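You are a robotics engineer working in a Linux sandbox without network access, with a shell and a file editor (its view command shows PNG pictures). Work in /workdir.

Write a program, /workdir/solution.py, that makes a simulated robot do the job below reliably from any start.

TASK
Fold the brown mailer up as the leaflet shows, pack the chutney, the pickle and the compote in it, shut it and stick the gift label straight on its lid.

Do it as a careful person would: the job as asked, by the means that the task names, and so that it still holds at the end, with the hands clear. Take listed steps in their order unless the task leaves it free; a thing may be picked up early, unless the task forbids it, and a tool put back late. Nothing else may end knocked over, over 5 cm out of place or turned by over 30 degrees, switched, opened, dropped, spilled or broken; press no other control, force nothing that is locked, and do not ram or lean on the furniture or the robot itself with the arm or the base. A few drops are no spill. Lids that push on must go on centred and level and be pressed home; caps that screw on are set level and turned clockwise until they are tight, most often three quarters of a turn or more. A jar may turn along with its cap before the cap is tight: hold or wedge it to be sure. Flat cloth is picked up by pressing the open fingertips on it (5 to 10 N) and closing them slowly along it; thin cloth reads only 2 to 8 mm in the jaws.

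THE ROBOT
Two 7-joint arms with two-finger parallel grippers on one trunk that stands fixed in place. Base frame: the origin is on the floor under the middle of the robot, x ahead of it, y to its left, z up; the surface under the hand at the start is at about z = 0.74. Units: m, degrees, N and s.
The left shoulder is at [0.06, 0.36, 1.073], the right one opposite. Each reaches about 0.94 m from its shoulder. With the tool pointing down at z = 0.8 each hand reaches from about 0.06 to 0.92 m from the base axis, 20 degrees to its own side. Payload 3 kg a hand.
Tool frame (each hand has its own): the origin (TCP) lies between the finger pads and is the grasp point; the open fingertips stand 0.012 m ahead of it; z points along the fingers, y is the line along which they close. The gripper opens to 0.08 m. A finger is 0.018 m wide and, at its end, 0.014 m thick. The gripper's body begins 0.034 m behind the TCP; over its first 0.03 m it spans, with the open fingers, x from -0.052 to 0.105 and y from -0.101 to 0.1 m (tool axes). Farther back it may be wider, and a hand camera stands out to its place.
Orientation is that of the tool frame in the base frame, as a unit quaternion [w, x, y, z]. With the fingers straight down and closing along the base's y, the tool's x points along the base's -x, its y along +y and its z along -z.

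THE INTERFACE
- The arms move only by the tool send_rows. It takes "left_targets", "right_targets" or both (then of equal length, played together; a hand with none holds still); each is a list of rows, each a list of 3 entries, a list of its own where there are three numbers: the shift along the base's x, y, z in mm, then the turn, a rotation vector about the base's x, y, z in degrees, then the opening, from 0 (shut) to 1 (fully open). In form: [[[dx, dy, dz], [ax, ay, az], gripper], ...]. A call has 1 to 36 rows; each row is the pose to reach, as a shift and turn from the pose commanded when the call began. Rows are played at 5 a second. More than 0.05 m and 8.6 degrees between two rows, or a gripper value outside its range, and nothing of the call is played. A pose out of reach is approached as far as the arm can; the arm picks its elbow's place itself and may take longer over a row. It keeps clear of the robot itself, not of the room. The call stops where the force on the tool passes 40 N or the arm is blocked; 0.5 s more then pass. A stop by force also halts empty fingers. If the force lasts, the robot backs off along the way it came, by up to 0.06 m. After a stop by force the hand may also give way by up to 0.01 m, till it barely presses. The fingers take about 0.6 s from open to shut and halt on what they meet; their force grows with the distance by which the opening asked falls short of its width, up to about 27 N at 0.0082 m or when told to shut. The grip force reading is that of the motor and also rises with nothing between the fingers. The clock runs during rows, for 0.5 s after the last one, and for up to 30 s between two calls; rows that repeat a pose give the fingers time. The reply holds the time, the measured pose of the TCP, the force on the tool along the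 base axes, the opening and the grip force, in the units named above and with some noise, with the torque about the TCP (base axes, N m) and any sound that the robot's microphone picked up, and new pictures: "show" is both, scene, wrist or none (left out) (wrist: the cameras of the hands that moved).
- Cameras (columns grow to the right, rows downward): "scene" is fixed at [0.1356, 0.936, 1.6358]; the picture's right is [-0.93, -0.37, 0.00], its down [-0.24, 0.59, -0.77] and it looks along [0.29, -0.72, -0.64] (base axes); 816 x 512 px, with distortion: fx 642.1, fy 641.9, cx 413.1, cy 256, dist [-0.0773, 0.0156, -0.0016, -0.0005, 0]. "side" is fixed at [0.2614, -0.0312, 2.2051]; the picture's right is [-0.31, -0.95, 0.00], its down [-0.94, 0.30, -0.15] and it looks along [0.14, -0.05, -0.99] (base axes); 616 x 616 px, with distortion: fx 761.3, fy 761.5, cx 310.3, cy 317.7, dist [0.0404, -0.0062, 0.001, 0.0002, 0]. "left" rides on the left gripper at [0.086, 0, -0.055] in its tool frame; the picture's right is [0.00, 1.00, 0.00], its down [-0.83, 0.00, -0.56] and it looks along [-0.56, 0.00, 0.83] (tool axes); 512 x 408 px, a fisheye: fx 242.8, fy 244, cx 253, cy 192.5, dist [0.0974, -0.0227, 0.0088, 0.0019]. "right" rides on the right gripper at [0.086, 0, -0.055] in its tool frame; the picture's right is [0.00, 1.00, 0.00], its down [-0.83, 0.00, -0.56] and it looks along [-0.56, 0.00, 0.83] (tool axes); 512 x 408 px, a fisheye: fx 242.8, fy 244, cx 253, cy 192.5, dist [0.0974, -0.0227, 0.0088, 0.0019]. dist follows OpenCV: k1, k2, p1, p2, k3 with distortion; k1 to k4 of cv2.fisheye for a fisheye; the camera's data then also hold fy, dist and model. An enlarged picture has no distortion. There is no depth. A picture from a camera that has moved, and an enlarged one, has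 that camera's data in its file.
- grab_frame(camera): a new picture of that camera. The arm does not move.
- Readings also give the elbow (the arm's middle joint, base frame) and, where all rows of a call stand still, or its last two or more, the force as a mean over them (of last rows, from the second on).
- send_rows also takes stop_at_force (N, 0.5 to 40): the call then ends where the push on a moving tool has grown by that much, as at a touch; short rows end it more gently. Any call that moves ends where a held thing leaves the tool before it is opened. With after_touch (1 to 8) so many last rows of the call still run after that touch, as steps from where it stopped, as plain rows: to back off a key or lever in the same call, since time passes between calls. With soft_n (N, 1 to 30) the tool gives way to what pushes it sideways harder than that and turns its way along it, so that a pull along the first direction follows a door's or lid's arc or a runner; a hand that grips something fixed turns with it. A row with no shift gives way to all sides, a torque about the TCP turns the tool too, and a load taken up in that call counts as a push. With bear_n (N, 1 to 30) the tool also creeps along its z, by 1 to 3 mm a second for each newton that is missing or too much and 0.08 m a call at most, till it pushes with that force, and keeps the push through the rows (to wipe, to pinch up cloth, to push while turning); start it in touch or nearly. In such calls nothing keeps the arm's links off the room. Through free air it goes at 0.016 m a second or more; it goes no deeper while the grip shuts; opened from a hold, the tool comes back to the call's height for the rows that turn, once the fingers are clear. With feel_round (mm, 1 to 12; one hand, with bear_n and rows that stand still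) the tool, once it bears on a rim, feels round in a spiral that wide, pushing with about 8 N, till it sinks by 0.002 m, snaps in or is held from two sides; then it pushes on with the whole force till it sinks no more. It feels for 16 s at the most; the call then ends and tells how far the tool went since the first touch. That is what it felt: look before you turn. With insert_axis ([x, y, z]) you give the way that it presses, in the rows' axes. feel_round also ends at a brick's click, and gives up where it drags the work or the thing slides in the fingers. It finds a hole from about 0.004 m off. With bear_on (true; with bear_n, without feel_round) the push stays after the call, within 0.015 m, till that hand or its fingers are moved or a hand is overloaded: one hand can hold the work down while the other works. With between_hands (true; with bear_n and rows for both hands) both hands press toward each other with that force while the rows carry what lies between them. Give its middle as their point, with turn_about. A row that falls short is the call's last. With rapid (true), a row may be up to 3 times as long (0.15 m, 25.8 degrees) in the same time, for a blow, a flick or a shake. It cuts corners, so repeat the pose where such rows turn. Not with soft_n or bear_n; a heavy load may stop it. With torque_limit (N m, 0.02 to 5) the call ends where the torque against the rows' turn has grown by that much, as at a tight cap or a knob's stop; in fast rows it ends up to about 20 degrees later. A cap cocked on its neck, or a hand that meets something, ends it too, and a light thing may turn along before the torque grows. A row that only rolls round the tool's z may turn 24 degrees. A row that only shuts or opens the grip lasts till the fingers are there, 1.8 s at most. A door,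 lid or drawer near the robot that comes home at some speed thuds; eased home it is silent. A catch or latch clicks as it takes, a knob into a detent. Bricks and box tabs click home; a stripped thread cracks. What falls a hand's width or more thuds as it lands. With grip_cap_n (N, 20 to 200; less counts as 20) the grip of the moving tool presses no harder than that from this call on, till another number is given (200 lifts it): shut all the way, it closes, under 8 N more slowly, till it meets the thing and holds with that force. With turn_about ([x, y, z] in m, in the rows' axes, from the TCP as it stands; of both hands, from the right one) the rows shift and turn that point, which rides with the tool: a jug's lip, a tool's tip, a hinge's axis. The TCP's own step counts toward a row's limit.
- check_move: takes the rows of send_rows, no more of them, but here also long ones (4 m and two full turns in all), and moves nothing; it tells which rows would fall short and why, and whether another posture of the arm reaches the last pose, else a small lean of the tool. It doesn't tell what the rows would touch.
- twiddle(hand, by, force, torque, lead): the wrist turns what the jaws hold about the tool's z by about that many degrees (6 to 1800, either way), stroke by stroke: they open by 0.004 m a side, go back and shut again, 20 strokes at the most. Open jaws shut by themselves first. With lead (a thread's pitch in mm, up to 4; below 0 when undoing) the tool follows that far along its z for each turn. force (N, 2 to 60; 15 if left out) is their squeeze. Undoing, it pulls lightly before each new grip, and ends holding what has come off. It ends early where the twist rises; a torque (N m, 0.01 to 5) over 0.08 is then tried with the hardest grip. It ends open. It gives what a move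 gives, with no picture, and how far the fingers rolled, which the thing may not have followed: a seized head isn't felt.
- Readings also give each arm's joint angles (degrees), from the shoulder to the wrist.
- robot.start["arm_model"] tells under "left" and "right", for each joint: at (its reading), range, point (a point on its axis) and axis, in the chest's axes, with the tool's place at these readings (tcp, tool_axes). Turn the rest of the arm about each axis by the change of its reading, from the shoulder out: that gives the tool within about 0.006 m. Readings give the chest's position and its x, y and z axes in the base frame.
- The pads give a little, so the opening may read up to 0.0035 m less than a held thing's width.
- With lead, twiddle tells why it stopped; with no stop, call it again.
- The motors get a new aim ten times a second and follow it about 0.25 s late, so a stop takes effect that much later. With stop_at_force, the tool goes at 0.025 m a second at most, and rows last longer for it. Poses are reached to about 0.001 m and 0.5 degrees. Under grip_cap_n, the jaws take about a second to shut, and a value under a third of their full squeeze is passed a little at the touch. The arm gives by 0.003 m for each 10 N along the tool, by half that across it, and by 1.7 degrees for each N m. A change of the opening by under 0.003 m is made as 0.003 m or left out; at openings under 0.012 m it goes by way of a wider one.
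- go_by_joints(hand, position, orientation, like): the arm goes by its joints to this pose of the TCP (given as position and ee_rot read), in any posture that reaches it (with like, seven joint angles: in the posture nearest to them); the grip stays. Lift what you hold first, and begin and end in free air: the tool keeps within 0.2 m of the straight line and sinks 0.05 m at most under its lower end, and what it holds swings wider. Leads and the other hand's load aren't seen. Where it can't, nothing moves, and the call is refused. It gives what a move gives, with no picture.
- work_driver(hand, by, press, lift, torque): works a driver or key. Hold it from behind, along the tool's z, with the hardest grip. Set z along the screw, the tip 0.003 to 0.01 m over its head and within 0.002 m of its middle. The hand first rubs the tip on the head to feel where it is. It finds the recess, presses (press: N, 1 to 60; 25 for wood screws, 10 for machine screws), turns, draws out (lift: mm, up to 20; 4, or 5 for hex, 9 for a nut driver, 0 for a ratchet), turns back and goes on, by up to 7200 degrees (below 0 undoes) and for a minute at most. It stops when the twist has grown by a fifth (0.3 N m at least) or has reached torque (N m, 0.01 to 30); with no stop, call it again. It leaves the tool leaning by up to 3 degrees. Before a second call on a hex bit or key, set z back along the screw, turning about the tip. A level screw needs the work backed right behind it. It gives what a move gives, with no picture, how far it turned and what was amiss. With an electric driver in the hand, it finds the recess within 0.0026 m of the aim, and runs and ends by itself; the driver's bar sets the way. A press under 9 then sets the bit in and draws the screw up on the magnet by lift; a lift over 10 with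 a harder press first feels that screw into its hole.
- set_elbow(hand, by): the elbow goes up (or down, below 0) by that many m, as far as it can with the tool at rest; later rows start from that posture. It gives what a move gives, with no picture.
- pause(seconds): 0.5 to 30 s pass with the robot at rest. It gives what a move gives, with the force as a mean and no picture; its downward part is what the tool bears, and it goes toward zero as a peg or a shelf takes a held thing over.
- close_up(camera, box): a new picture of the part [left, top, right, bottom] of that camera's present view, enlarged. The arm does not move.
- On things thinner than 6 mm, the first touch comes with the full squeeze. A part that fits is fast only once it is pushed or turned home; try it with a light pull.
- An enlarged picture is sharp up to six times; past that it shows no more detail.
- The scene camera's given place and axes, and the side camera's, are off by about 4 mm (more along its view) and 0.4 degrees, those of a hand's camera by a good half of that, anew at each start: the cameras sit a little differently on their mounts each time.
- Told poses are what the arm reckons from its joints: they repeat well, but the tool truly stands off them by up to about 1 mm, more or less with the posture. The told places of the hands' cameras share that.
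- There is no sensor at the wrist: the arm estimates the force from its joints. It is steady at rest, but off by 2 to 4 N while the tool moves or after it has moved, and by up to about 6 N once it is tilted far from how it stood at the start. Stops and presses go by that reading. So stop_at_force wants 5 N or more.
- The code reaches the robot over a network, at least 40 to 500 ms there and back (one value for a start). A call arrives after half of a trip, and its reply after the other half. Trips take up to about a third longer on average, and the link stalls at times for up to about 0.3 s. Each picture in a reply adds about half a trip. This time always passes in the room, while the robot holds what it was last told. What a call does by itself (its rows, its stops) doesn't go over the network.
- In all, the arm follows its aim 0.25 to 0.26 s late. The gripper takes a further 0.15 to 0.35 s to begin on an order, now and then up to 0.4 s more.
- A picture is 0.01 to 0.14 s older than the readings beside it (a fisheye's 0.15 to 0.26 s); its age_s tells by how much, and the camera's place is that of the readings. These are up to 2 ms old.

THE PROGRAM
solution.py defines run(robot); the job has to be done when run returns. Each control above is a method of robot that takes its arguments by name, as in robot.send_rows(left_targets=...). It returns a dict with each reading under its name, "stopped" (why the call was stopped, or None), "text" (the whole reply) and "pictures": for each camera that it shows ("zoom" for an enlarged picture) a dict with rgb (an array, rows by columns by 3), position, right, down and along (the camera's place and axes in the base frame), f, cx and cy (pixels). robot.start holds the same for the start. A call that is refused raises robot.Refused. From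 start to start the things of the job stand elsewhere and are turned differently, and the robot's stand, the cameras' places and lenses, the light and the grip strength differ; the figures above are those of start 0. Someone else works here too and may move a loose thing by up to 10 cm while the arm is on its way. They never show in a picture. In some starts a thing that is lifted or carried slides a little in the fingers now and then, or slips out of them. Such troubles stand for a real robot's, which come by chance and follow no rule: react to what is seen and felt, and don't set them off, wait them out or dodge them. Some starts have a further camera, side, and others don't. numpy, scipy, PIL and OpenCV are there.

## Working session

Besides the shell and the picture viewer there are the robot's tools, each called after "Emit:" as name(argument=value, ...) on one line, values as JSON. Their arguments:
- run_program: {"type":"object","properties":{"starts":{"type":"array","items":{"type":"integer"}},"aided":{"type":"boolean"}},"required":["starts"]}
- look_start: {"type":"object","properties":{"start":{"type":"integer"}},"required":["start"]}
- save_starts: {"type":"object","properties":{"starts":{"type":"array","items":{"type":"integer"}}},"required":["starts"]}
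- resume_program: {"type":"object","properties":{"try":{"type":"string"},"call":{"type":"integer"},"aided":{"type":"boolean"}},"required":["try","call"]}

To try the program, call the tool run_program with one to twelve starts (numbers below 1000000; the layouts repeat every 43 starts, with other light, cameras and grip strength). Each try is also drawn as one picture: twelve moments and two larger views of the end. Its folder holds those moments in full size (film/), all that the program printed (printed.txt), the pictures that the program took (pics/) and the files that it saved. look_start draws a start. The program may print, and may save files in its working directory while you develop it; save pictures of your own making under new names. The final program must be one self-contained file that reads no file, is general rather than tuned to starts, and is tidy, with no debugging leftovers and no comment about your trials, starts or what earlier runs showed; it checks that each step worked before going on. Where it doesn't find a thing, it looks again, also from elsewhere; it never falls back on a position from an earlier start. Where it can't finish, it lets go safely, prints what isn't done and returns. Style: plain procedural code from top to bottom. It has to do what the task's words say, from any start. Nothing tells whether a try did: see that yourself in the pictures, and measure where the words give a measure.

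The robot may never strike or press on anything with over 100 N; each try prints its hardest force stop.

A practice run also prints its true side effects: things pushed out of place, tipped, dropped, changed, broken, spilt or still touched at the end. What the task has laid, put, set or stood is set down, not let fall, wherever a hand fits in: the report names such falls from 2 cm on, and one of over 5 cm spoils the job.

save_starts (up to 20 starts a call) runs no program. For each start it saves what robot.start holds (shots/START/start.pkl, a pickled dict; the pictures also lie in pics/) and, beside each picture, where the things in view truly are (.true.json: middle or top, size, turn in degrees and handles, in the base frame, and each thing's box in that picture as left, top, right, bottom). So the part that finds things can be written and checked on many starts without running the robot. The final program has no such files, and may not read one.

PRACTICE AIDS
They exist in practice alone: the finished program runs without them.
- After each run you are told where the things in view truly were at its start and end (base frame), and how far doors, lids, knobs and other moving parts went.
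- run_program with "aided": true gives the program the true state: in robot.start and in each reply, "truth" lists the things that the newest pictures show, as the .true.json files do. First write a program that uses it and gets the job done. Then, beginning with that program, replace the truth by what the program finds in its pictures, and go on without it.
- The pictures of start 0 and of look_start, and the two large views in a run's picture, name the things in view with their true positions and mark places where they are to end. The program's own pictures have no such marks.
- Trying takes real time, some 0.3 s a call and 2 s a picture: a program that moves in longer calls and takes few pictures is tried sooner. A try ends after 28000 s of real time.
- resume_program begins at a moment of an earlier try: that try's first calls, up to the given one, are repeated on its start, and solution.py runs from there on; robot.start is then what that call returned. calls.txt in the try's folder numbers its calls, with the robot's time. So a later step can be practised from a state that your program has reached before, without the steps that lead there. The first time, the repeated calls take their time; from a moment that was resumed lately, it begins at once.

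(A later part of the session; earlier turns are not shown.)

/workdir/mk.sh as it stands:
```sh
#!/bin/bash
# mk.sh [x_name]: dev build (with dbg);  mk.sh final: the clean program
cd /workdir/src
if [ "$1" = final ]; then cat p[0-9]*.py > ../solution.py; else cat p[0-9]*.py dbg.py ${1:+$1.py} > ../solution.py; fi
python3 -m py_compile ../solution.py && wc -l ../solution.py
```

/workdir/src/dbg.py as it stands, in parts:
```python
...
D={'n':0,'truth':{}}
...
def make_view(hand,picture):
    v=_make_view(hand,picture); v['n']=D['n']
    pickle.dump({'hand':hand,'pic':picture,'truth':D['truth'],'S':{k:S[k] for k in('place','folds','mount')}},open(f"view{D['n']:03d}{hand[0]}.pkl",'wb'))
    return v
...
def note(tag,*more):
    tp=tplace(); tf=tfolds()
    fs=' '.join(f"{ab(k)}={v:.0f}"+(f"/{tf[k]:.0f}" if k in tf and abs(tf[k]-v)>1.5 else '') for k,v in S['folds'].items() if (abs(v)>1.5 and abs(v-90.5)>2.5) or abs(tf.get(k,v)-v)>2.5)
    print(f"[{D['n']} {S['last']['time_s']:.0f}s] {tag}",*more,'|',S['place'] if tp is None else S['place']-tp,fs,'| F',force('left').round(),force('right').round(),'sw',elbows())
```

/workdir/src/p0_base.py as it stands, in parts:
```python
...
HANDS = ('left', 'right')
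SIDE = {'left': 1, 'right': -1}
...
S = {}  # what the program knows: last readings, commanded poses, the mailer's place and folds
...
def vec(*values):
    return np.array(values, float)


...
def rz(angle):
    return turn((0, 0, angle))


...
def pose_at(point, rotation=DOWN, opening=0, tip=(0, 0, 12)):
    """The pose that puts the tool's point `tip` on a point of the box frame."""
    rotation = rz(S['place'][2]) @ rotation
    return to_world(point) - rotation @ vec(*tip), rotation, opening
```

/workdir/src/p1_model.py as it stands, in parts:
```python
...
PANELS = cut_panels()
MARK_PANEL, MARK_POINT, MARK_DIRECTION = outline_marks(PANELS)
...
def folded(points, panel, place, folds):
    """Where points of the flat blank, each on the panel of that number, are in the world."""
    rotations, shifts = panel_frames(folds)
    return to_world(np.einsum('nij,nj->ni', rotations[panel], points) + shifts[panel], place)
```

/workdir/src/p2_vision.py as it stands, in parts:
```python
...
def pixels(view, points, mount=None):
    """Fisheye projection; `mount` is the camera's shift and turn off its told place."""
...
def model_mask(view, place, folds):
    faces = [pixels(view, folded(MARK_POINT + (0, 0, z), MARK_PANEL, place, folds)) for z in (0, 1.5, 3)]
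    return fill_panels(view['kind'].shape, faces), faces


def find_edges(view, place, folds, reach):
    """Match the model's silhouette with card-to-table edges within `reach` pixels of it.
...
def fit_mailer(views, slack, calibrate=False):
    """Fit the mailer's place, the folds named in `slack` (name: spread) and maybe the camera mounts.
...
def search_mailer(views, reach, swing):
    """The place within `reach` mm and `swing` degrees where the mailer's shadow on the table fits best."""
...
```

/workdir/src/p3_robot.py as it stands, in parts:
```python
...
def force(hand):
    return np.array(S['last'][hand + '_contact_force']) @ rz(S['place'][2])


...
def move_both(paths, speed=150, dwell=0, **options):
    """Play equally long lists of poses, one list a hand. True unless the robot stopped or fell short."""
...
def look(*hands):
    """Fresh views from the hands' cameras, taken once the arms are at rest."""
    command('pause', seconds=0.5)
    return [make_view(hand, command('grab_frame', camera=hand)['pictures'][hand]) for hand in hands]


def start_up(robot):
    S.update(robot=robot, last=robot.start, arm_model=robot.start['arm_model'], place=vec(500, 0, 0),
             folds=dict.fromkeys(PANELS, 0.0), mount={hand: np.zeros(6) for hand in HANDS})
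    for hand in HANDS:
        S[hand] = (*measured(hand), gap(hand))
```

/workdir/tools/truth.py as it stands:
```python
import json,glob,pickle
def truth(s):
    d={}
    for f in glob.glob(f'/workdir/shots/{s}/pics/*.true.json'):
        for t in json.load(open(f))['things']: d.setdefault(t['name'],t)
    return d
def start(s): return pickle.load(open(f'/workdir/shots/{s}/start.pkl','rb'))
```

Emit:
run_program(starts=[20,16,35,41], aided=true)

```text
start 20: the program ran to its end; ended at 44 s after 39 calls; force stops 1, the hardest at 40 N; side effects: none; picture: runs/069_start20/film.png
truly, at the start (base frame, m): brown mailer middle [0.396, 0.033, 0.741], turned -91.0 degrees; chutney middle [0.334, 0.341, 0.762], turned 143.0 degrees; brown mailer inside top [0.4, 0.033, 0.743], turned -91.0 degrees; pickle middle [0.546, 0.314, 0.762], turned -163.0 degrees; compote middle [0.637, 0.379, 0.762], turned -118.0 degrees; gift label middle [0.5, -0.28, 0.815], turned -82.0 degrees; brown mailer tuck flap middle [0.692, 0.03, 0.741], turned to -0.0 degrees (shut 90.0, open 0.0); brown mailer right lid wing middle [0.596, -0.092, 0.741], turned to 0.0 degrees (shut 90.0, open 0.0); brown mailer lid middle [0.596, 0.031, 0.741], turned to 0.0 degrees (shut 90.0, open 0.0); brown mailer back wall middle [0.497, 0.032, 0.741], turned to -0.0 degrees (shut 90.0, open 0.0); brown mailer right back ear middle [0.494, -0.103, 0.741], turned to 0.0 degrees (shut 90.0, open 0.0); leaflet middle [0.883, 0.132, 0.873], turned -81.0 degrees; brown mailer left inner wall middle [0.398, 0.251, 0.741], turned to 0.0 degrees (shut 90.0, open 0.0); brown mailer left lid wing middle [0.599, 0.154, 0.741], turned to 0.0 degrees (shut 90.0, open 0.0); brown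 mailer left wall top middle [0.398, 0.214, 0.741], turned to 0.0 degrees (shut 90.0, open 0.0); label feeder middle [0.526, -0.276, 0.777], turned -82.0 degrees
truly, at the end (base frame, m): brown mailer middle [0.39, 0.018, 0.742], turned -91.0 degrees; chutney middle [0.334, 0.341, 0.762], turned 143.0 degrees; brown mailer inside top [0.394, 0.018, 0.743], turned -91.0 degrees; pickle middle [0.546, 0.314, 0.762], turned -163.0 degrees; compote middle [0.637, 0.379, 0.762], turned -118.0 degrees; gift label middle [0.5, -0.28, 0.815], turned -82.0 degrees; brown mailer back wall middle [0.491, 0.016, 0.742], turned to -0.0 degrees (shut 90.0, open 0.0); brown mailer front wall middle [0.289, 0.021, 0.742], turned to 0.0 degrees (shut 90.0, open 0.0); brown mailer right outer wall middle [0.386, -0.125, 0.742], turned to 0.0 degrees (shut 90.0, open 0.0); brown mailer right back ear middle [0.486, -0.119, 0.742], turned to 0.0 degrees (shut 90.0, open 0.0); brown mailer left back ear middle [0.493, 0.151, 0.742], turned to 0.0 degrees (shut 90.0, open 0.0); brown mailer left outer wall middle [0.393, 0.161, 0.742], turned to 0.0 degrees (shut 90.0, open 0.0); brown mailer lid middle [0.59, 0.013, 0.741], turned to 0.0 degrees (shut 90.0, open 0.0); brown mailer right wall top middle [0.385, -0.163, 0.742], turned to 0.0 degrees (shut 90.0, open 0.0); brown mailer left wall top middle [0.394, 0.199, 0.742], turned to 0.0 degrees (shut 90.0, open 0.0); brown mailer right front ear middle [0.287, -0.114, 0.742], turned to 0.0 degrees (shut 90.0, open 0.0)
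truly, parts that move: brown mailer tuck flap turns from 90 (shut) to 0 (open) degrees: -0 at the start, -0 to -0 on the way, -0 at the end; brown mailer right lid wing turns from 90 (shut) to 0 (open) degrees: 0 at the start, 0 to 0 on the way, 0 at the end; brown mailer lid turns from 90 (shut) to 0 (open) degrees: 0 at the start, 0 to 0 on the way, 0 at the end; brown mailer back wall turns from 90 (shut) to 0 (open) degrees: -0 at the start, -0 to -0 on the way, -0 at the end; brown mailer right back ear turns from 90 (shut) to 0 (open) degrees: 0 at the start, 0 to 0 on the way, 0 at the end; brown mailer left inner wall turns from 90 (shut) to 0 (open) degrees: 0 at the start, 0 to 0 on the way, 0 at the end; brown mailer left lid wing turns from 90 (shut) to 0 (open) degrees: 0 at the start, 0 to 0 on the way, 0 at the end; brown mailer left wall top turns from 90 (shut) to 0 (open) degrees: 0 at the start, 0 to 0 on the way, 0 at the end
[8 6s] coarse | [-3.7 -1.4  0.8]  | F [ 2. -3. -1.] [0. 0. 1.] sw [-1, 0]
[array([ 0. , -0.3, -0.3]), array([-0.3,  0.4,  0.2])]
[array([ 0.2, -0.2, -0.2]), array([-0.1,  0. ,  0.2])]
[array([-0.9, -0.2, -0.1]), array([-0.9, -0.2,  0.6])]
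[array([-0.8,  0. , -0.1]), array([-0.4, -0.3,  0.2])]
[array([-0.4,  0.4, -0.2]), array([-0.2, -0.5,  0.5])]
[array([-0.4,  0.4, -0.2]), array([-0.2, -0.5,  0.5])]
[20 19s] cal 3404 1.0152102594691321 {'left': array([-1.2,  1.7, -0.6, -0.4, -0.1, -0.1]), 'right': array([1.2, 2.2, 2. , 0. , 0.1, 0.1])} | [-1.   0.3 -0.1]  | F [ 2. -3. -1.] [-0. -1.  1.] sw [-1, 0]
[23 28s] pressed 9.9 | [-1.   0.4 -0.1]  | F [-2.  1. 10.] [-1. -0.  1.] sw [7, 8]
[24 29s] dragged | [-1.8 -2.8 -0.1]  | F [ 0.  3. 13.] [-1.  0.  1.] sw [7, 8]
[27 31s] moved [  1.1 -13.2   0. ] | [-0.6 -0.9 -0.2]  | F [-1. -1. -2.] [ 0. -0. -0.] sw [6, 8]
  STOP 29 stopped in row 3 (left hand): the force on the tool passed its limit at 40 N (the readings are from 
[29 34s] pressed -0.4 | [-0.6 -0.9 -0.2]  | F [ 0. -2. -1.] [-0. -1.  1.] sw [8, 8]
[30 35s] dragged | [-8.7  0.3 -0.1]  | F [ 5. -2. 15.] [ 0. -1.  1.] sw [7, 8]
[33 37s] moved [-7.3 -1.5  0. ] | [-0.1 -1.3 -0.1]  | F [ 1. -3. -0.] [ 0.  1. -0.] sw [6, 8]
[35 40s] pressed 19.7 | [-0.3 -1.1 -0. ]  | F [-4.  1. 18.] [1. 0. 1.] sw [8, 8]
[36 41s] dragged | [-1.4  0.6 -5.5]  | F [ 1.  3. 16.] [1. 0. 1.] sw [9, 8]
[39 44s] moved [ 1.  -1.7 -0.8] | [-0.2 -1.  -0.2]  | F [-0. -3. -0.] [ 1. -0.  2.] sw [7, 8]

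start 16: the program ran to its end; ended at 42 s after 39 calls; force stops 0; side effects: none; picture: runs/069_start16/film.png
truly, at the start (base frame, m): brown mailer middle [0.378, -0.093, 0.741], turned -101.0 degrees; chutney middle [0.329, 0.218, 0.762], turned 101.0 degrees; brown mailer inside top [0.382, -0.094, 0.743], turned -101.0 degrees; pickle middle [0.525, 0.09, 0.762], turned 108.0 degrees; compote middle [0.624, 0.234, 0.762], turned -99.0 degrees; gift label middle [0.658, -0.447, 0.815], turned -75.0 degrees; brown mailer right lid wing middle [0.553, -0.251, 0.741], turned to 0.0 degrees (shut 90.0, open 0.0); brown mailer right back ear middle [0.451, -0.244, 0.741], turned to 0.0 degrees (shut 90.0, open 0.0); brown mailer back wall middle [0.477, -0.112, 0.741], turned to -0.0 degrees (shut 90.0, open 0.0); brown mailer lid middle [0.575, -0.13, 0.741], turned to -0.0 degrees (shut 90.0, open 0.0); brown mailer right outer wall middle [0.352, -0.234, 0.741], turned to 0.0 degrees (shut 90.0, open 0.0); brown mailer tuck flap middle [0.669, -0.147, 0.741], turned to -0.0 degrees (shut 90.0, open 0.0); brown mailer right wall top middle [0.345, -0.271, 0.741], turned to 0.0 degrees (shut 90.0, open 0.0); brown mailer right inner wall middle [0.338, -0.308, 0.741], turned to 0.0 degrees (shut 90.0, open 0.0); brown mailer left lid wing middle [0.598, -0.009, 0.741], turned to 0.0 degrees (shut 90.0, open 0.0); brown mailer left back ear middle [0.5, 0.021, 0.741], turned to 0.0 degrees (shut 90.0, open 0.0)
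truly, at the end (base frame, m): brown mailer middle [0.371, -0.109, 0.742], turned -101.0 degrees; chutney middle [0.329, 0.218, 0.762], turned 101.0 degrees; brown mailer inside top [0.375, -0.109, 0.743], turned -101.0 degrees; pickle middle [0.525, 0.09, 0.762], turned 108.0 degrees; compote middle [0.624, 0.234, 0.762], turned -99.0 degrees; gift label middle [0.658, -0.447, 0.815], turned -75.0 degrees; brown mailer back wall middle [0.47, -0.128, 0.742], turned to -0.0 degrees (shut 90.0, open 0.0); brown mailer front wall middle [0.272, -0.089, 0.742], turned to 0.0 degrees (shut 90.0, open 0.0); brown mailer right back ear middle [0.442, -0.26, 0.742], turned to 0.0 degrees (shut 90.0, open 0.0); brown mailer right outer wall middle [0.343, -0.249, 0.742], turned to 0.0 degrees (shut 90.0, open 0.0); brown mailer left back ear middle [0.495, 0.004, 0.742], turned to 0.0 degrees (shut 90.0, open 0.0); brown mailer left outer wall middle [0.399, 0.032, 0.742], turned to 0.0 degrees (shut 90.0, open 0.0); brown mailer lid middle [0.568, -0.148, 0.742], turned to 0.0 degrees (shut 90.0, open 0.0); brown mailer right wall top middle [0.336, -0.286, 0.742], turned to 0.0 degrees (shut 90.0, open 0.0); brown mailer left wall top middle [0.406, 0.069, 0.742], turned to 0.0 degrees (shut 90.0, open 0.0); brown mailer right front ear middle [0.247, -0.221, 0.742], turned to 0.0 degrees (shut 90.0, open 0.0)
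truly, parts that move: brown mailer right lid wing turns from 90 (shut) to 0 (open) degrees: 0 at the start, 0 to 0 on the way, 0 at the end; brown mailer right back ear turns from 90 (shut) to 0 (open) degrees: 0 at the start, 0 to 0 on the way, 0 at the end; brown mailer back wall turns from 90 (shut) to 0 (open) degrees: -0 at the start, -0 to -0 on the way, -0 at the end; brown mailer lid turns from 90 (shut) to 0 (open) degrees: -0 at the start, -0 to -0 on the way, 0 at the end; brown mailer right outer wall turns from 90 (shut) to 0 (open) degrees: 0 at the start, 0 to 0 on the way, 0 at the end; brown mailer tuck flap turns from 90 (shut) to 0 (open) degrees: -0 at the start, -0 to -0 on the way, -0 at the end; brown mailer right wall top turns from 90 (shut) to 0 (open) degrees: 0 at the start, 0 to 0 on the way, 0 at the end; brown mailer right inner wall turns from 90 (shut) to 0 (open) degrees: 0 at the start, 0 to 0 on the way, 0 at the end
[8 5s] coarse | [-1.7  1.1 -1.4]  | F [-2.  3.  1.] [-1.  1.  2.] sw [0, 0]
[array([-0.8,  0.1,  0.1]), array([ 0.1,  0.1, -0.4])]
[array([-0.7,  0.1,  0.5]), array([-0.1,  0. , -0.4])]
[array([-0.5,  0.1, -0.7]), array([0.3, 0. , 0.3])]
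[array([-0.3,  0.1, -0.3]), array([0.1, 0. , 0.5])]
[array([ 0. ,  0.1, -0.2]), array([ 0.3, -0.2,  0.1])]
[array([-0.1,  0.1, -0.3]), array([ 0.2, -0.2,  0.1])]
[20 18s] cal 3142 0.9658776513987088 {'left': array([ 0.9,  2. ,  1. , -0. ,  0.1, -0.3]), 'right': array([ 1.9,  1. , -0.2, -0.2,  0.3, -0.2])} | [ 0.6 -0.3  0.1]  | F [-1.  1.  2.] [-0. -0.  1.] sw [1, 0]
[23 26s] pressed 11.799999999999999 | [ 0.6 -0.2  0.1]  | F [-4.  5. 16.] [-0.  0.  1.] sw [12, 4]
[24 27s] dragged | [-0.4 -3.7 -0.1]  | F [ 0.  8. 14.] [-0.  0.  2.] sw [12, 4]
[27 29s] moved [  0.1 -12.1  -0.1] | [ 0.1 -0.5 -0.1]  | F [-1.  1.  1.] [-0.  0.  2.] sw [10, 4]
[29 32s] pressed 15.9 | [-0.5  0.1 -0.1]  | F [-5.  4. 18.] [-2.  0.  2.] sw [11, 4]
[30 33s] dragged | [-7.2  0.9 -0.2]  | F [ 6.  4. 15.] [-2.  0.  2.] sw [11, 4]
[33 36s] moved [-7.8 -1.4 -0.1] | [ 0.5 -0.6 -0.1]  | F [-2.  2. -0.] [-2. -0.  3.] sw [10, 4]
[35 39s] pressed 17.3 | [ 0.3 -0.2 -0.2]  | F [-4.  6. 19.] [ 1. -1.  2.] sw [11, 4]
[36 40s] dragged | [-0.6  1.9 -5.4]  | F [-5.  7. 18.] [ 1. -1.  2.] sw [12, 4]
[39 42s] moved [ 0.6 -2.3 -0.8] | [ 0.3 -0.6 -0.2]  | F [-2.  1.  1.] [ 0. -0.  2.] sw [11, 4]

start 35: the program ran to its end; ended at 54 s after 39 calls; force stops 0; side effects: none; picture: runs/069_start35/film.png
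truly, at the start (base frame, m): brown mailer middle [0.566, -0.125, 0.741], turned -126.0 degrees; chutney middle [0.436, 0.218, 0.762], turned 133.0 degrees; brown mailer inside top [0.569, -0.127, 0.743], turned -126.0 degrees; pickle middle [0.571, 0.211, 0.762], turned 96.0 degrees; compote middle [0.66, 0.201, 0.762], turned 37.0 degrees; gift label middle [0.661, -0.456, 0.815], turned -119.0 degrees; brown mailer back wall middle [0.648, -0.185, 0.741], turned to -0.0 degrees (shut 90.0, open 0.0); brown mailer lid middle [0.728, -0.244, 0.741], turned to -0.0 degrees (shut 90.0, open 0.0); brown mailer right back ear middle [0.567, -0.293, 0.741], turned to 0.0 degrees (shut 90.0, open 0.0); brown mailer right lid wing middle [0.656, -0.343, 0.741], turned to 0.0 degrees (shut 90.0, open 0.0); brown mailer left front ear middle [0.566, 0.043, 0.741], turned to -0.0 degrees (shut 90.0, open 0.0); brown mailer right outer wall middle [0.482, -0.24, 0.741], turned to 0.0 degrees (shut 90.0, open 0.0); brown mailer tuck flap middle [0.805, -0.3, 0.741], turned to -0.0 degrees (shut 90.0, open 0.0); label feeder middle [0.684, -0.468, 0.777], turned -119.0 degrees; brown mailer left lid wing middle [0.801, -0.145, 0.741], turned to 0.0 degrees (shut 90.0, open 0.0); brown mailer right wall top middle [0.459, -0.271, 0.741], turned to 0.0 degrees (shut 90.0, open 0.0)
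truly, at the end (base frame, m): brown mailer middle [0.554, -0.13, 0.742], turned -126.0 degrees; chutney middle [0.436, 0.218, 0.762], turned 133.0 degrees; brown mailer inside top [0.558, -0.132, 0.743], turned -126.0 degrees; pickle middle [0.571, 0.211, 0.762], turned 96.0 degrees; compote middle [0.66, 0.201, 0.762], turned 37.0 degrees; gift label middle [0.661, -0.456, 0.815], turned -119.0 degrees; brown mailer back wall middle [0.636, -0.189, 0.742], turned to -0.0 degrees (shut 90.0, open 0.0); brown mailer front wall middle [0.473, -0.07, 0.742], turned to 0.0 degrees (shut 90.0, open 0.0); brown mailer right outer wall middle [0.47, -0.245, 0.742], turned to 0.0 degrees (shut 90.0, open 0.0); brown mailer right back ear middle [0.555, -0.297, 0.742], turned to 0.0 degrees (shut 90.0, open 0.0); brown mailer left outer wall middle [0.639, -0.014, 0.742], turned to 0.0 degrees (shut 90.0, open 0.0); brown mailer left back ear middle [0.715, -0.079, 0.742], turned to 0.0 degrees (shut 90.0, open 0.0); brown mailer lid middle [0.716, -0.248, 0.742], turned to -0.0 degrees (shut 90.0, open 0.0); brown mailer right wall top middle [0.448, -0.276, 0.742], turned to 0.0 degrees (shut 90.0, open 0.0); brown mailer right front ear middle [0.394, -0.18, 0.742], turned to 0.0 degrees (shut 90.0, open 0.0); brown mailer left wall top middle [0.661, 0.016, 0.742], turned to 0.0 degrees (shut 90.0, open 0.0)
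truly, parts that move: brown mailer back wall turns from 90 (shut) to 0 (open) degrees: -0 at the start, -0 to -0 on the way, -0 at the end; brown mailer lid turns from 90 (shut) to 0 (open) degrees: -0 at the start, -0 to -0 on the way, -0 at the end; brown mailer right back ear turns from 90 (shut) to 0 (open) degrees: 0 at the start, 0 to 0 on the way, 0 at the end; brown mailer right lid wing turns from 90 (shut) to 0 (open) degrees: 0 at the start, 0 to 0 on the way, 0 at the end; brown mailer left front ear turns from 90 (shut) to 0 (open) degrees: -0 at the start, -0 to -0 on the way, -0 at the end; brown mailer right outer wall turns from 90 (shut) to 0 (open) degrees: 0 at the start, 0 to 0 on the way, 0 at the end; brown mailer tuck flap turns from 90 (shut) to 0 (open) degrees: -0 at the start, -0 to -0 on the way, -0 at the end; brown mailer left lid wing turns from 90 (shut) to 0 (open) degrees: 0 at the start, 0 to 0 on the way, 0 at the end
[8 7s] coarse | [ 1.8 -3.1  0.3]  | F [ 0. -1.  1.] [-1.  1. -1.] sw [0, 0]
[array([-0.1,  0.1, -0.1]), array([ 0.2,  0.4, -0.2])]
[array([-0.2,  0.2, -0.3]), array([0. , 0.4, 0.2])]
[array([ 0.5,  0. , -0.3]), array([-0.3, -0.2, -0.8])]
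[array([ 0. , -0.1,  0.1]), array([-0.5, -0.1, -0.3])]
[array([0. , 0.3, 0.5]), array([0. , 0.1, 0. ])]
[array([0.1, 0.5, 0.3]), array([0.1, 0.1, 0.1])]
[20 23s] cal 3604 1.0461538461538462 {'left': array([ 1.6,  0.7, -0.2, -0.1,  0.2, -0.1]), 'right': array([ 1.3, -0. ,  0.9,  0.3,  0.2, -0.4])} | [-1.1  0.4 -0.1]  | F [ 0. -0. -0.] [-0. -0. -0.] sw [-2, -2]
[23 33s] pressed 6.999999999999999 | [-1.2  0.5 -0.1]  | F [-2. -0.  8.] [-1.  1. -0.] sw [15, 6]
[24 34s] dragged | [ -0.2 -12.4  -0.4]  | F [-3.  6.  8.] [-1.  1. -0.] sw [15, 6]
[27 37s] moved [-1.3 -3.6  0.5] | [-1.3 -0.9  0. ]  | F [ 1.  0. -1.] [-1.  1. -0.] sw [15, 6]
[29 41s] pressed 10.9 | [-1.3 -0.9  0. ]  | F [-5.  0. 12.] [ 0.  0. -1.] sw [15, 6]
[30 42s] dragged | [-6.1 -0.1 -0.1]  | F [ 3.  3. 10.] [ 0.  1. -1.] sw [15, 6]
[33 45s] moved [-10.9  -0.6   0.1] | [-1.2 -0.7 -0. ]  | F [ 0. -1. -0.] [ 0.  1. -1.] sw [15, 6]
[35 49s] pressed 8.9 | [-2.   0.2 -0. ]  | F [-4.  2. 10.] [ 0.  1. -1.] sw [15, 6]
[36 50s] dragged | [-2.   0.8 -5.6]  | F [1. 1. 8.] [-0.  1. -0.] sw [16, 6]
[39 53s] moved [ 0.5 -0.9 -0.5] | [-1.3 -0.2 -0.1]  | F [-0. -0. -0.] [ 0.  1. -0.] sw [16, 6]

start 41: the program ran to its end; ended at 53 s after 39 calls; force stops 0; side effects: none; picture: runs/069_start41/film.png
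truly, at the start (base frame, m): brown mailer middle [0.555, -0.159, 0.741], turned -110.0 degrees; chutney middle [0.719, 0.181, 0.762], turned 1.0 degrees; brown mailer inside top [0.558, -0.161, 0.743], turned -110.0 degrees; pickle middle [0.49, 0.252, 0.762], turned -149.0 degrees; compote middle [0.627, 0.17, 0.762], turned -162.0 degrees; gift label middle [0.829, -0.473, 0.815], turned -125.0 degrees; brown mailer right outer wall middle [0.505, -0.293, 0.741], turned to 0.0 degrees (shut 90.0, open 0.0); brown mailer right wall top middle [0.492, -0.329, 0.741], turned to 0.0 degrees (shut 90.0, open 0.0); brown mailer right inner wall middle [0.479, -0.364, 0.741], turned to 0.0 degrees (shut 90.0, open 0.0); brown mailer right back ear middle [0.601, -0.321, 0.741], turned to 0.0 degrees (shut 90.0, open 0.0); brown mailer right front ear middle [0.414, -0.251, 0.741], turned to -0.0 degrees (shut 90.0, open 0.0); brown mailer back wall middle [0.649, -0.195, 0.741], turned to -0.0 degrees (shut 90.0, open 0.0); brown mailer right lid wing middle [0.701, -0.345, 0.741], turned to 0.0 degrees (shut 90.0, open 0.0); brown mailer front wall middle [0.46, -0.124, 0.741], turned to 0.0 degrees (shut 90.0, open 0.0); brown mailer lid middle [0.742, -0.229, 0.741], turned to -0.0 degrees (shut 90.0, open 0.0); brown mailer left front ear middle [0.508, 0.002, 0.741], turned to -0.0 degrees (shut 90.0, open 0.0)
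truly, at the end (base frame, m): brown mailer middle [0.545, -0.173, 0.742], turned -111.0 degrees; chutney middle [0.719, 0.181, 0.762], turned 1.0 degrees; brown mailer inside top [0.549, -0.175, 0.743], turned -111.0 degrees; pickle middle [0.49, 0.252, 0.762], turned -149.0 degrees; compote middle [0.627, 0.17, 0.762], turned -162.0 degrees; gift label middle [0.829, -0.473, 0.815], turned -125.0 degrees; brown mailer back wall middle [0.64, -0.209, 0.742], turned to -0.0 degrees (shut 90.0, open 0.0); brown mailer front wall middle [0.451, -0.138, 0.742], turned to 0.0 degrees (shut 90.0, open 0.0); brown mailer right outer wall middle [0.495, -0.307, 0.742], turned to 0.0 degrees (shut 90.0, open 0.0); brown mailer right back ear middle [0.591, -0.335, 0.742], turned to 0.0 degrees (shut 90.0, open 0.0); brown mailer left back ear middle [0.687, -0.082, 0.742], turned to 0.0 degrees (shut 90.0, open 0.0); brown mailer left outer wall middle [0.596, -0.04, 0.742], turned to 0.0 degrees (shut 90.0, open 0.0); brown mailer lid middle [0.733, -0.244, 0.742], turned to 0.0 degrees (shut 90.0, open 0.0); brown mailer right wall top middle [0.481, -0.342, 0.742], turned to 0.0 degrees (shut 90.0, open 0.0); brown mailer left wall top middle [0.61, -0.004, 0.742], turned to 0.0 degrees (shut 90.0, open 0.0); brown mailer right front ear middle [0.404, -0.264, 0.742], turned to 0.0 degrees (shut 90.0, open 0.0)
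truly, parts that move: brown mailer right outer wall turns from 90 (shut) to 0 (open) degrees: 0 at the start, 0 to 0 on the way, 0 at the end; brown mailer right wall top turns from 90 (shut) to 0 (open) degrees: 0 at the start, 0 to 0 on the way, 0 at the end; brown mailer right inner wall turns from 90 (shut) to 0 (open) degrees: 0 at the start, 0 to 0 on the way, 0 at the end; brown mailer right back ear turns from 90 (shut) to 0 (open) degrees: 0 at the start, 0 to 0 on the way, 0 at the end; brown mailer right front ear turns from 90 (shut) to 0 (open) degrees: -0 at the start, -0 to -0 on the way, 0 at the end; brown mailer back wall turns from 90 (shut) to 0 (open) degrees: -0 at the start, -0 to -0 on the way, -0 at the end; brown mailer right lid wing turns from 90 (shut) to 0 (open) degrees: 0 at the start, 0 to 0 on the way, 0 at the end; brown mailer front wall turns from 90 (shut) to 0 (open) degrees: 0 at the start, 0 to 0 on the way, 0 at the end
[8 8s] coarse | [ 1.2 -0.7 -0.5]  | F [-0.  2. -1.] [1. 1. 1.] sw [0, -1]
[array([0.7, 0.7, 0.2]), array([ 0.4,  0.1, -0.1])]
[array([0.8, 0.7, 0.4]), array([ 0.5,  0.1, -0.1])]
[array([ 0.9, -0.1, -0.1]), array([ 0.5,  0.6, -0.3])]
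[array([0.5, 0.7, 0.2]), array([0.3, 0.5, 0.1])]
[array([ 0.4, -0.1, -0.3]), array([ 0. ,  0.5, -0.1])]
[array([ 0.4, -0. , -0.3]), array([0. , 0.5, 0. ])]
[20 24s] cal 3582 1.0101522842639594 {'left': array([ 2. ,  0. , -2.3,  0. ,  0.1, -0. ]), 'right': array([ 0.6, -0.6, -2.9,  0.1, -0.1,  0.1])} | [-1.4 -0.9 -0.1]  | F [-0.  1.  0.] [-1. -1.  1.] sw [0, -2]
[23 34s] pressed 7.0 | [-1.9 -0.6 -0.1]  | F [-2.  1.  6.] [1. 1. 3.] sw [17, 5]
[24 35s] dragged | [-1.8 -4.6 -0.4]  | F [-1.  4.  8.] [2. 1. 2.] sw [17, 5]
[27 38s] moved [  1.1 -12.2   0.4] | [-0.4 -1.1 -0. ]  | F [-2. -0. -1.] [2. 0. 3.] sw [16, 5]
[29 41s] pressed 13.6 | [-1.2 -0.8  0. ]  | F [-6.  3. 14.] [0. 1. 2.] sw [17, 5]
[30 42s] dragged | [-6.9 -0.  -0.1]  | F [ 4.  2. 11.] [1. 1. 3.] sw [17, 5]
[33 45s] moved [-9.8 -0.9 -0. ] | [-0.6 -1.1  0. ]  | F [-1. -0. -1.] [0. 1. 3.] sw [16, 5]
[35 49s] pressed 14.799999999999999 | [-1.3 -0.3  0. ]  | F [-5.  2. 14.] [0. 1. 3.] sw [17, 5]
[36 50s] dragged | [-1.6  0.6 -5.5]  | F [-1.  0. 11.] [0. 2. 3.] sw [18, 5]
[39 52s] moved [ 0.2 -1.8 -0.6] | [-0.7 -1.9 -0. ]  | F [-2. -0. -1.] [0. 1. 3.] sw [17, 5]
```

```bash
cd /workdir; cat > tools/ld.py <<'E'
import sys,time,glob,pickle; sys.path.insert(0,'/workdir/tools')
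from truth import truth,start
for f in sorted(glob.glob('/workdir/src/p[0-9]*.py')): exec(open(f).read())
_mv=make_view
exec(open('/workdir/src/dbg.py').read()); make_view=_mv
def load(run,pat='*'):
    out=[]
    for f in sorted(glob.glob(f'/workdir/runs/{run}*/view{pat}.pkl')):
        d=pickle.load(open(f,'rb')); v=make_view(d['hand'],d['pic']); v['truth']=d['truth']; v['S']=d['S']; v['file']=f; out.append(v)
    return out
def restore(v):
    import copy; S.update(copy.deepcopy(v['S'])); D['truth']=v['truth']
def draw(v,scale=2,place=None,folds=None):
    im=cv2.resize((v['rgb']-4).clip(0,255).astype(np.uint8)[:,:,::-1],None,fx=scale,fy=scale,interpolation=cv2.INTER_CUBIC)
    place=S['place'] if place is None else place; folds=folds or S['folds']
    for u in model_mask(v,place,folds)[1][2]: cv2.circle(im,tuple(((u+.5)*scale-.5).round().astype(int).tolist()),0,(0,0,255),-1)
    for u in find_edges(v,place,folds,4)[3]: cv2.circle(im,tuple(((u+.5)*scale-.5).round().astype(int).tolist()),1,(0,255,0),-1)
    return im
E
cat > tools/v2.py <<'E'
exec(open('/workdir/tools/ld.py').read())
acc={}
for run in ('069_start20','069_start16','069_start35','069_start41'):
    vs=load(run)[:10]; restore(vs[-1]); S['place'],_,S['mount'],n,sh=fit_mailer(vs,{},True)
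    o=[]
    for v in vs:
        pts,pan,nor,found,_=find_edges(v,S['place'],S['folds'],3)
        P=folded(pts,pan,S['place'],S['folds']); u=pixels(v,P); r=((found-u)*nor).sum(1)
        for p,k,Pw,uu,nn,rr in zip(pts,pan,P,u,nor,r):
            i=np.argmin(np.linalg.norm(MARK_POINT[:,:2]-p[:2],axis=1)+(MARK_PANEL!=k)); d=MARK_DIRECTION[i]; out=rz(S['place'][2])@vec(d[1],-d[0],0)
            sc=abs((pixels(v,Pw+out)-uu)@nn); acc.setdefault((list(PANELS)[k].replace('left ','').replace('right ',''),round(abs(d[0]),1),round(abs(d[1]),1),'x%d'%(p[0]//1 if abs(d[1])>.99 else 0),'y%d'%(abs(p[1])//1 if abs(d[0])>.999 else 0)),[]).append((rr/sc,rr,p[2]))
        sure=v['kind']; m=model_mask(v,S['place'],S['folds'])[0]>0
        w=v['warmth']; raw=w+np.log(v['shell'][0]/v['shell'][2])
        o.append(f"{v['hand'][0]} {np.median(raw[m&(sure>0)]):.2f}/{np.median(raw[sure<0]):.2f}/{np.log(v['shell'][0]/v['shell'][2]):.2f}")
        p=fit_mailer([v],{})[0]-S['place']; o[-1]+=' '+str(p)
    print(run,*o,sep='\n  ') if run[-2:] in('20','35') else 0
for k,a in sorted(acc.items()):
    a=np.array(a)
    if len(a)>40: print(k,len(a),'mm %.2f px %.2f  top %.2f bottom %.2f'%(np.median(a[:,0]),np.median(a[:,1]),np.median(a[a[:,2]>1,1]),np.median(a[a[:,2]<1,1])))
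E
python3 tools/v2.py 2>/dev/null
cat > src/x_drag.py <<'E'
def run(robot):
    start_up(robot); views=[make_view(h,robot.start['pictures'][h]) for h in HANDS]
    S['place']=search_mailer(views,300,60); S['place']=fit_mailer(views,{})[0]
    home=S['place'].copy()
    for n,speed,goal in ((15,100,vec(520,-128,0)),(8,100,home),(22,100,vec(520,-128,0)),(15,40,vec(480,-150,0))):
        def both(z): return {h:[pose_at((0,SIDE[h]*150,z))] for h in HANDS}
        move_both(both(60)); move_both(both(8)); f0=[force(h)[2] for h in HANDS]
        move_both(both(3-n/3),speed=20,dwell=2); note('pressed',[round(force(h)[2]-f) for h,f in zip(HANDS,f0)])
        old=S['place'].copy(); paths={h:[] for h in HANDS}
        for t in np.linspace(0,1,6)[1:]:
            S['place']=old+(goal-old)*t
            for h in HANDS: paths[h]+=both(3-n/3)[h]
        move_both(paths,speed=speed); note('dragged')
        move_both(both(160)); vs=look(*HANDS); S['place']=search_mailer(vs,60,15); S['place']=fit_mailer(vs,{})[0]; note('moved',goal-old,S['place']-old)
E
./mk.sh x_drag
```

```text
069_start20
  l 0.63/-0.12/0.15 [-0.2 -0.  -0. ]
  r 0.62/-0.14/0.12 [-0.3 -0.5  0.1]
  l 0.63/-0.12/0.18 [ 0.7  0.5 -0.1]
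  r 0.63/-0.14/0.14 [ 0.7 -0.4  0.2]
  l 0.65/-0.12/0.15 [0.1 0.4 0. ]
  r 0.64/-0.14/0.20 [-0.1 -0.3  0.1]
  l 0.68/-0.12/0.15 [-0.  -0.1 -0. ]
  r 0.67/-0.11/0.20 [-0.3  0.2 -0.1]
  l 0.68/-0.12/0.20 [-0.3 -0.  -0.1]
  r 0.66/-0.14/0.18 [-0.3  0.1 -0. ]
069_start35
  l 0.57/-0.11/0.12 [-0.6  0.1 -0. ]
  r 0.59/-0.13/0.11 [-0.3  0.3  0. ]
  l 0.57/-0.11/0.13 [0.3 0.3 0.1]
  r 0.58/-0.13/0.12 [ 0.3 -0.6  0.1]
  l 0.57/-0.10/0.14 [-0.3  0.2 -0. ]
  r 0.59/-0.10/0.19 [ 0.1 -0.2 -0. ]
  l 0.60/-0.11/0.13 [-0.1 -0.1  0.1]
  r 0.63/-0.08/0.19 [-0.   0.2 -0.1]
  l 0.59/-0.10/0.19 [ 0.5 -0.  -0. ]
  r 0.61/-0.11/0.15 [ 0.6 -0.4 -0. ]
('back ear', np.float64(0.0), np.float64(1.0), 'x130', 'y0') 556 mm 1.03 px 0.55  top 0.51 bottom 1.40
('back ear', np.float64(0.5), np.float64(0.9), 'x0', 'y0') 480 mm 0.36 px 0.17  top 0.14 bottom 0.45
('back ear', np.float64(1.0), np.float64(0.0), 'x0', 'y167') 806 mm 0.18 px 0.10  top 0.06 bottom 0.14
('front', np.float64(0.0), np.float64(1.0), 'x-136', 'y0') 673 mm -0.13 px -0.07  top -0.08 bottom -0.07
('front', np.float64(0.4), np.float64(0.9), 'x0', 'y0') 128 mm 1.06 px 0.59  top 0.55 bottom 0.60
('front', np.float64(0.9), np.float64(0.4), 'x0', 'y0') 119 mm 0.64 px 0.36  top 0.38 bottom 0.35
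('front ear', np.float64(0.0), np.float64(1.0), 'x-131', 'y0') 349 mm 1.29 px 0.65  top 0.59 bottom 0.74
('front ear', np.float64(0.5), np.float64(0.9), 'x0', 'y0') 293 mm 0.27 px 0.14  top 0.13 bottom 0.17
('front ear', np.float64(1.0), np.float64(0.0), 'x0', 'y167') 569 mm 0.23 px 0.12  top 0.11 bottom 0.14
('inner', np.float64(0.0), np.float64(1.0), 'x-61', 'y0') 299 mm 0.87 px 0.50  top 0.46 bottom 0.57
('inner', np.float64(0.0), np.float64(1.0), 'x-62', 'y0') 269 mm 1.02 px 0.51  top 0.49 bottom 0.58
('inner', np.float64(0.0), np.float64(1.0), 'x-63', 'y0') 341 mm 0.95 px 0.52  top 0.50 bottom 0.58
('inner', np.float64(0.0), np.float64(1.0), 'x60', 'y0') 376 mm 0.99 px 0.56  top 0.51 bottom 0.69
('inner', np.float64(0.0), np.float64(1.0), 'x61', 'y0') 318 mm 1.06 px 0.61  top 0.57 bottom 0.69
('inner', np.float64(0.0), np.float64(1.0), 'x62', 'y0') 401 mm 0.98 px 0.55  top 0.51 bottom 0.69
('inner', np.float64(1.0), np.float64(0.0), 'x0', 'y251') 1114 mm -0.05 px -0.02  top -0.04 bottom 0.17
('inner', np.float64(1.0), np.float64(0.0), 'x0', 'y254') 837 mm -0.40 px -0.21  top -0.23 bottom -0.08
('lid', np.float64(0.0), np.float64(1.0), 'x265', 'y0') 42 mm -0.21 px -0.09  top -0.09 bottom nan
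('lid', np.float64(1.0), np.float64(0.0), 'x0', 'y97') 101 mm 0.42 px 0.19  top 0.19 bottom 0.22
('outer', np.float64(0.0), np.float64(1.0), 'x-68', 'y0') 117 mm 0.19 px 0.14  top 0.14 bottom 0.10
('outer', np.float64(0.0), np.float64(1.0), 'x67', 'y0') 133 mm 0.51 px 0.33  top 0.29 bottom 0.55
('outer', np.float64(1.0), np.float64(0.0), 'x0', 'y177') 45 mm 0.83 px 0.50  top 0.50 bottom 0.51
('ridge', np.float64(0.0), np.float64(1.0), 'x-63', 'y0') 98 mm 1.47 px 0.80  top 0.76 bottom 0.93
('ridge', np.float64(0.0), np.float64(1.0), 'x63', 'y0') 113 mm 1.51 px 0.88  top 0.80 bottom 1.13
('tuck', np.float64(0.0), np.float64(1.0), 'x327', 'y0') 1174 mm 0.14 px 0.05  top 0.05 bottom nan
('tuck', np.float64(0.3), np.float64(1.0), 'x0', 'y0') 184 mm -0.33 px -0.13  top -0.13 bottom nan
('tuck', np.float64(0.7), np.float64(0.7), 'x0', 'y0') 178 mm -0.66 px -0.23  top -0.24 bottom 0.16
('tuck', np.float64(1.0), np.float64(0.0), 'x0', 'y92') 687 mm 0.38 px 0.17  top 0.13 bottom 0.23
('tuck', np.float64(1.0), np.float64(0.3), 'x0', 'y0') 186 mm -0.13 px -0.07  top -0.12 bottom -0.02
('wing', np.float64(0.3), np.float64(0.9), 'x0', 'y0') 1060 mm -0.12 px -0.05  top -0.05 bottom nan
('wing', np.float64(0.4), np.float64(0.9), 'x0', 'y0') 96 mm 0.19 px 0.13  top 0.13 bottom 0.14
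('wing', np.float64(0.6), np.float64(0.8), 'x0', 'y0') 192 mm 0.57 px 0.30  top 0.29 bottom 0.32
('wing', np.float64(0.7), np.float64(0.7), 'x0', 'y0') 349 mm 0.69 px 0.35  top 0.38 bottom 0.33
('wing', np.float64(0.8), np.float64(0.5), 'x0', 'y0') 632 mm 0.88 px 0.44  top 0.39 bottom 0.47
('wing', np.float64(1.0), np.float64(0.0), 'x0', 'y156') 762 mm 0.26 px 0.13  top 0.09 bottom 0.17
475 ../solution.py
```

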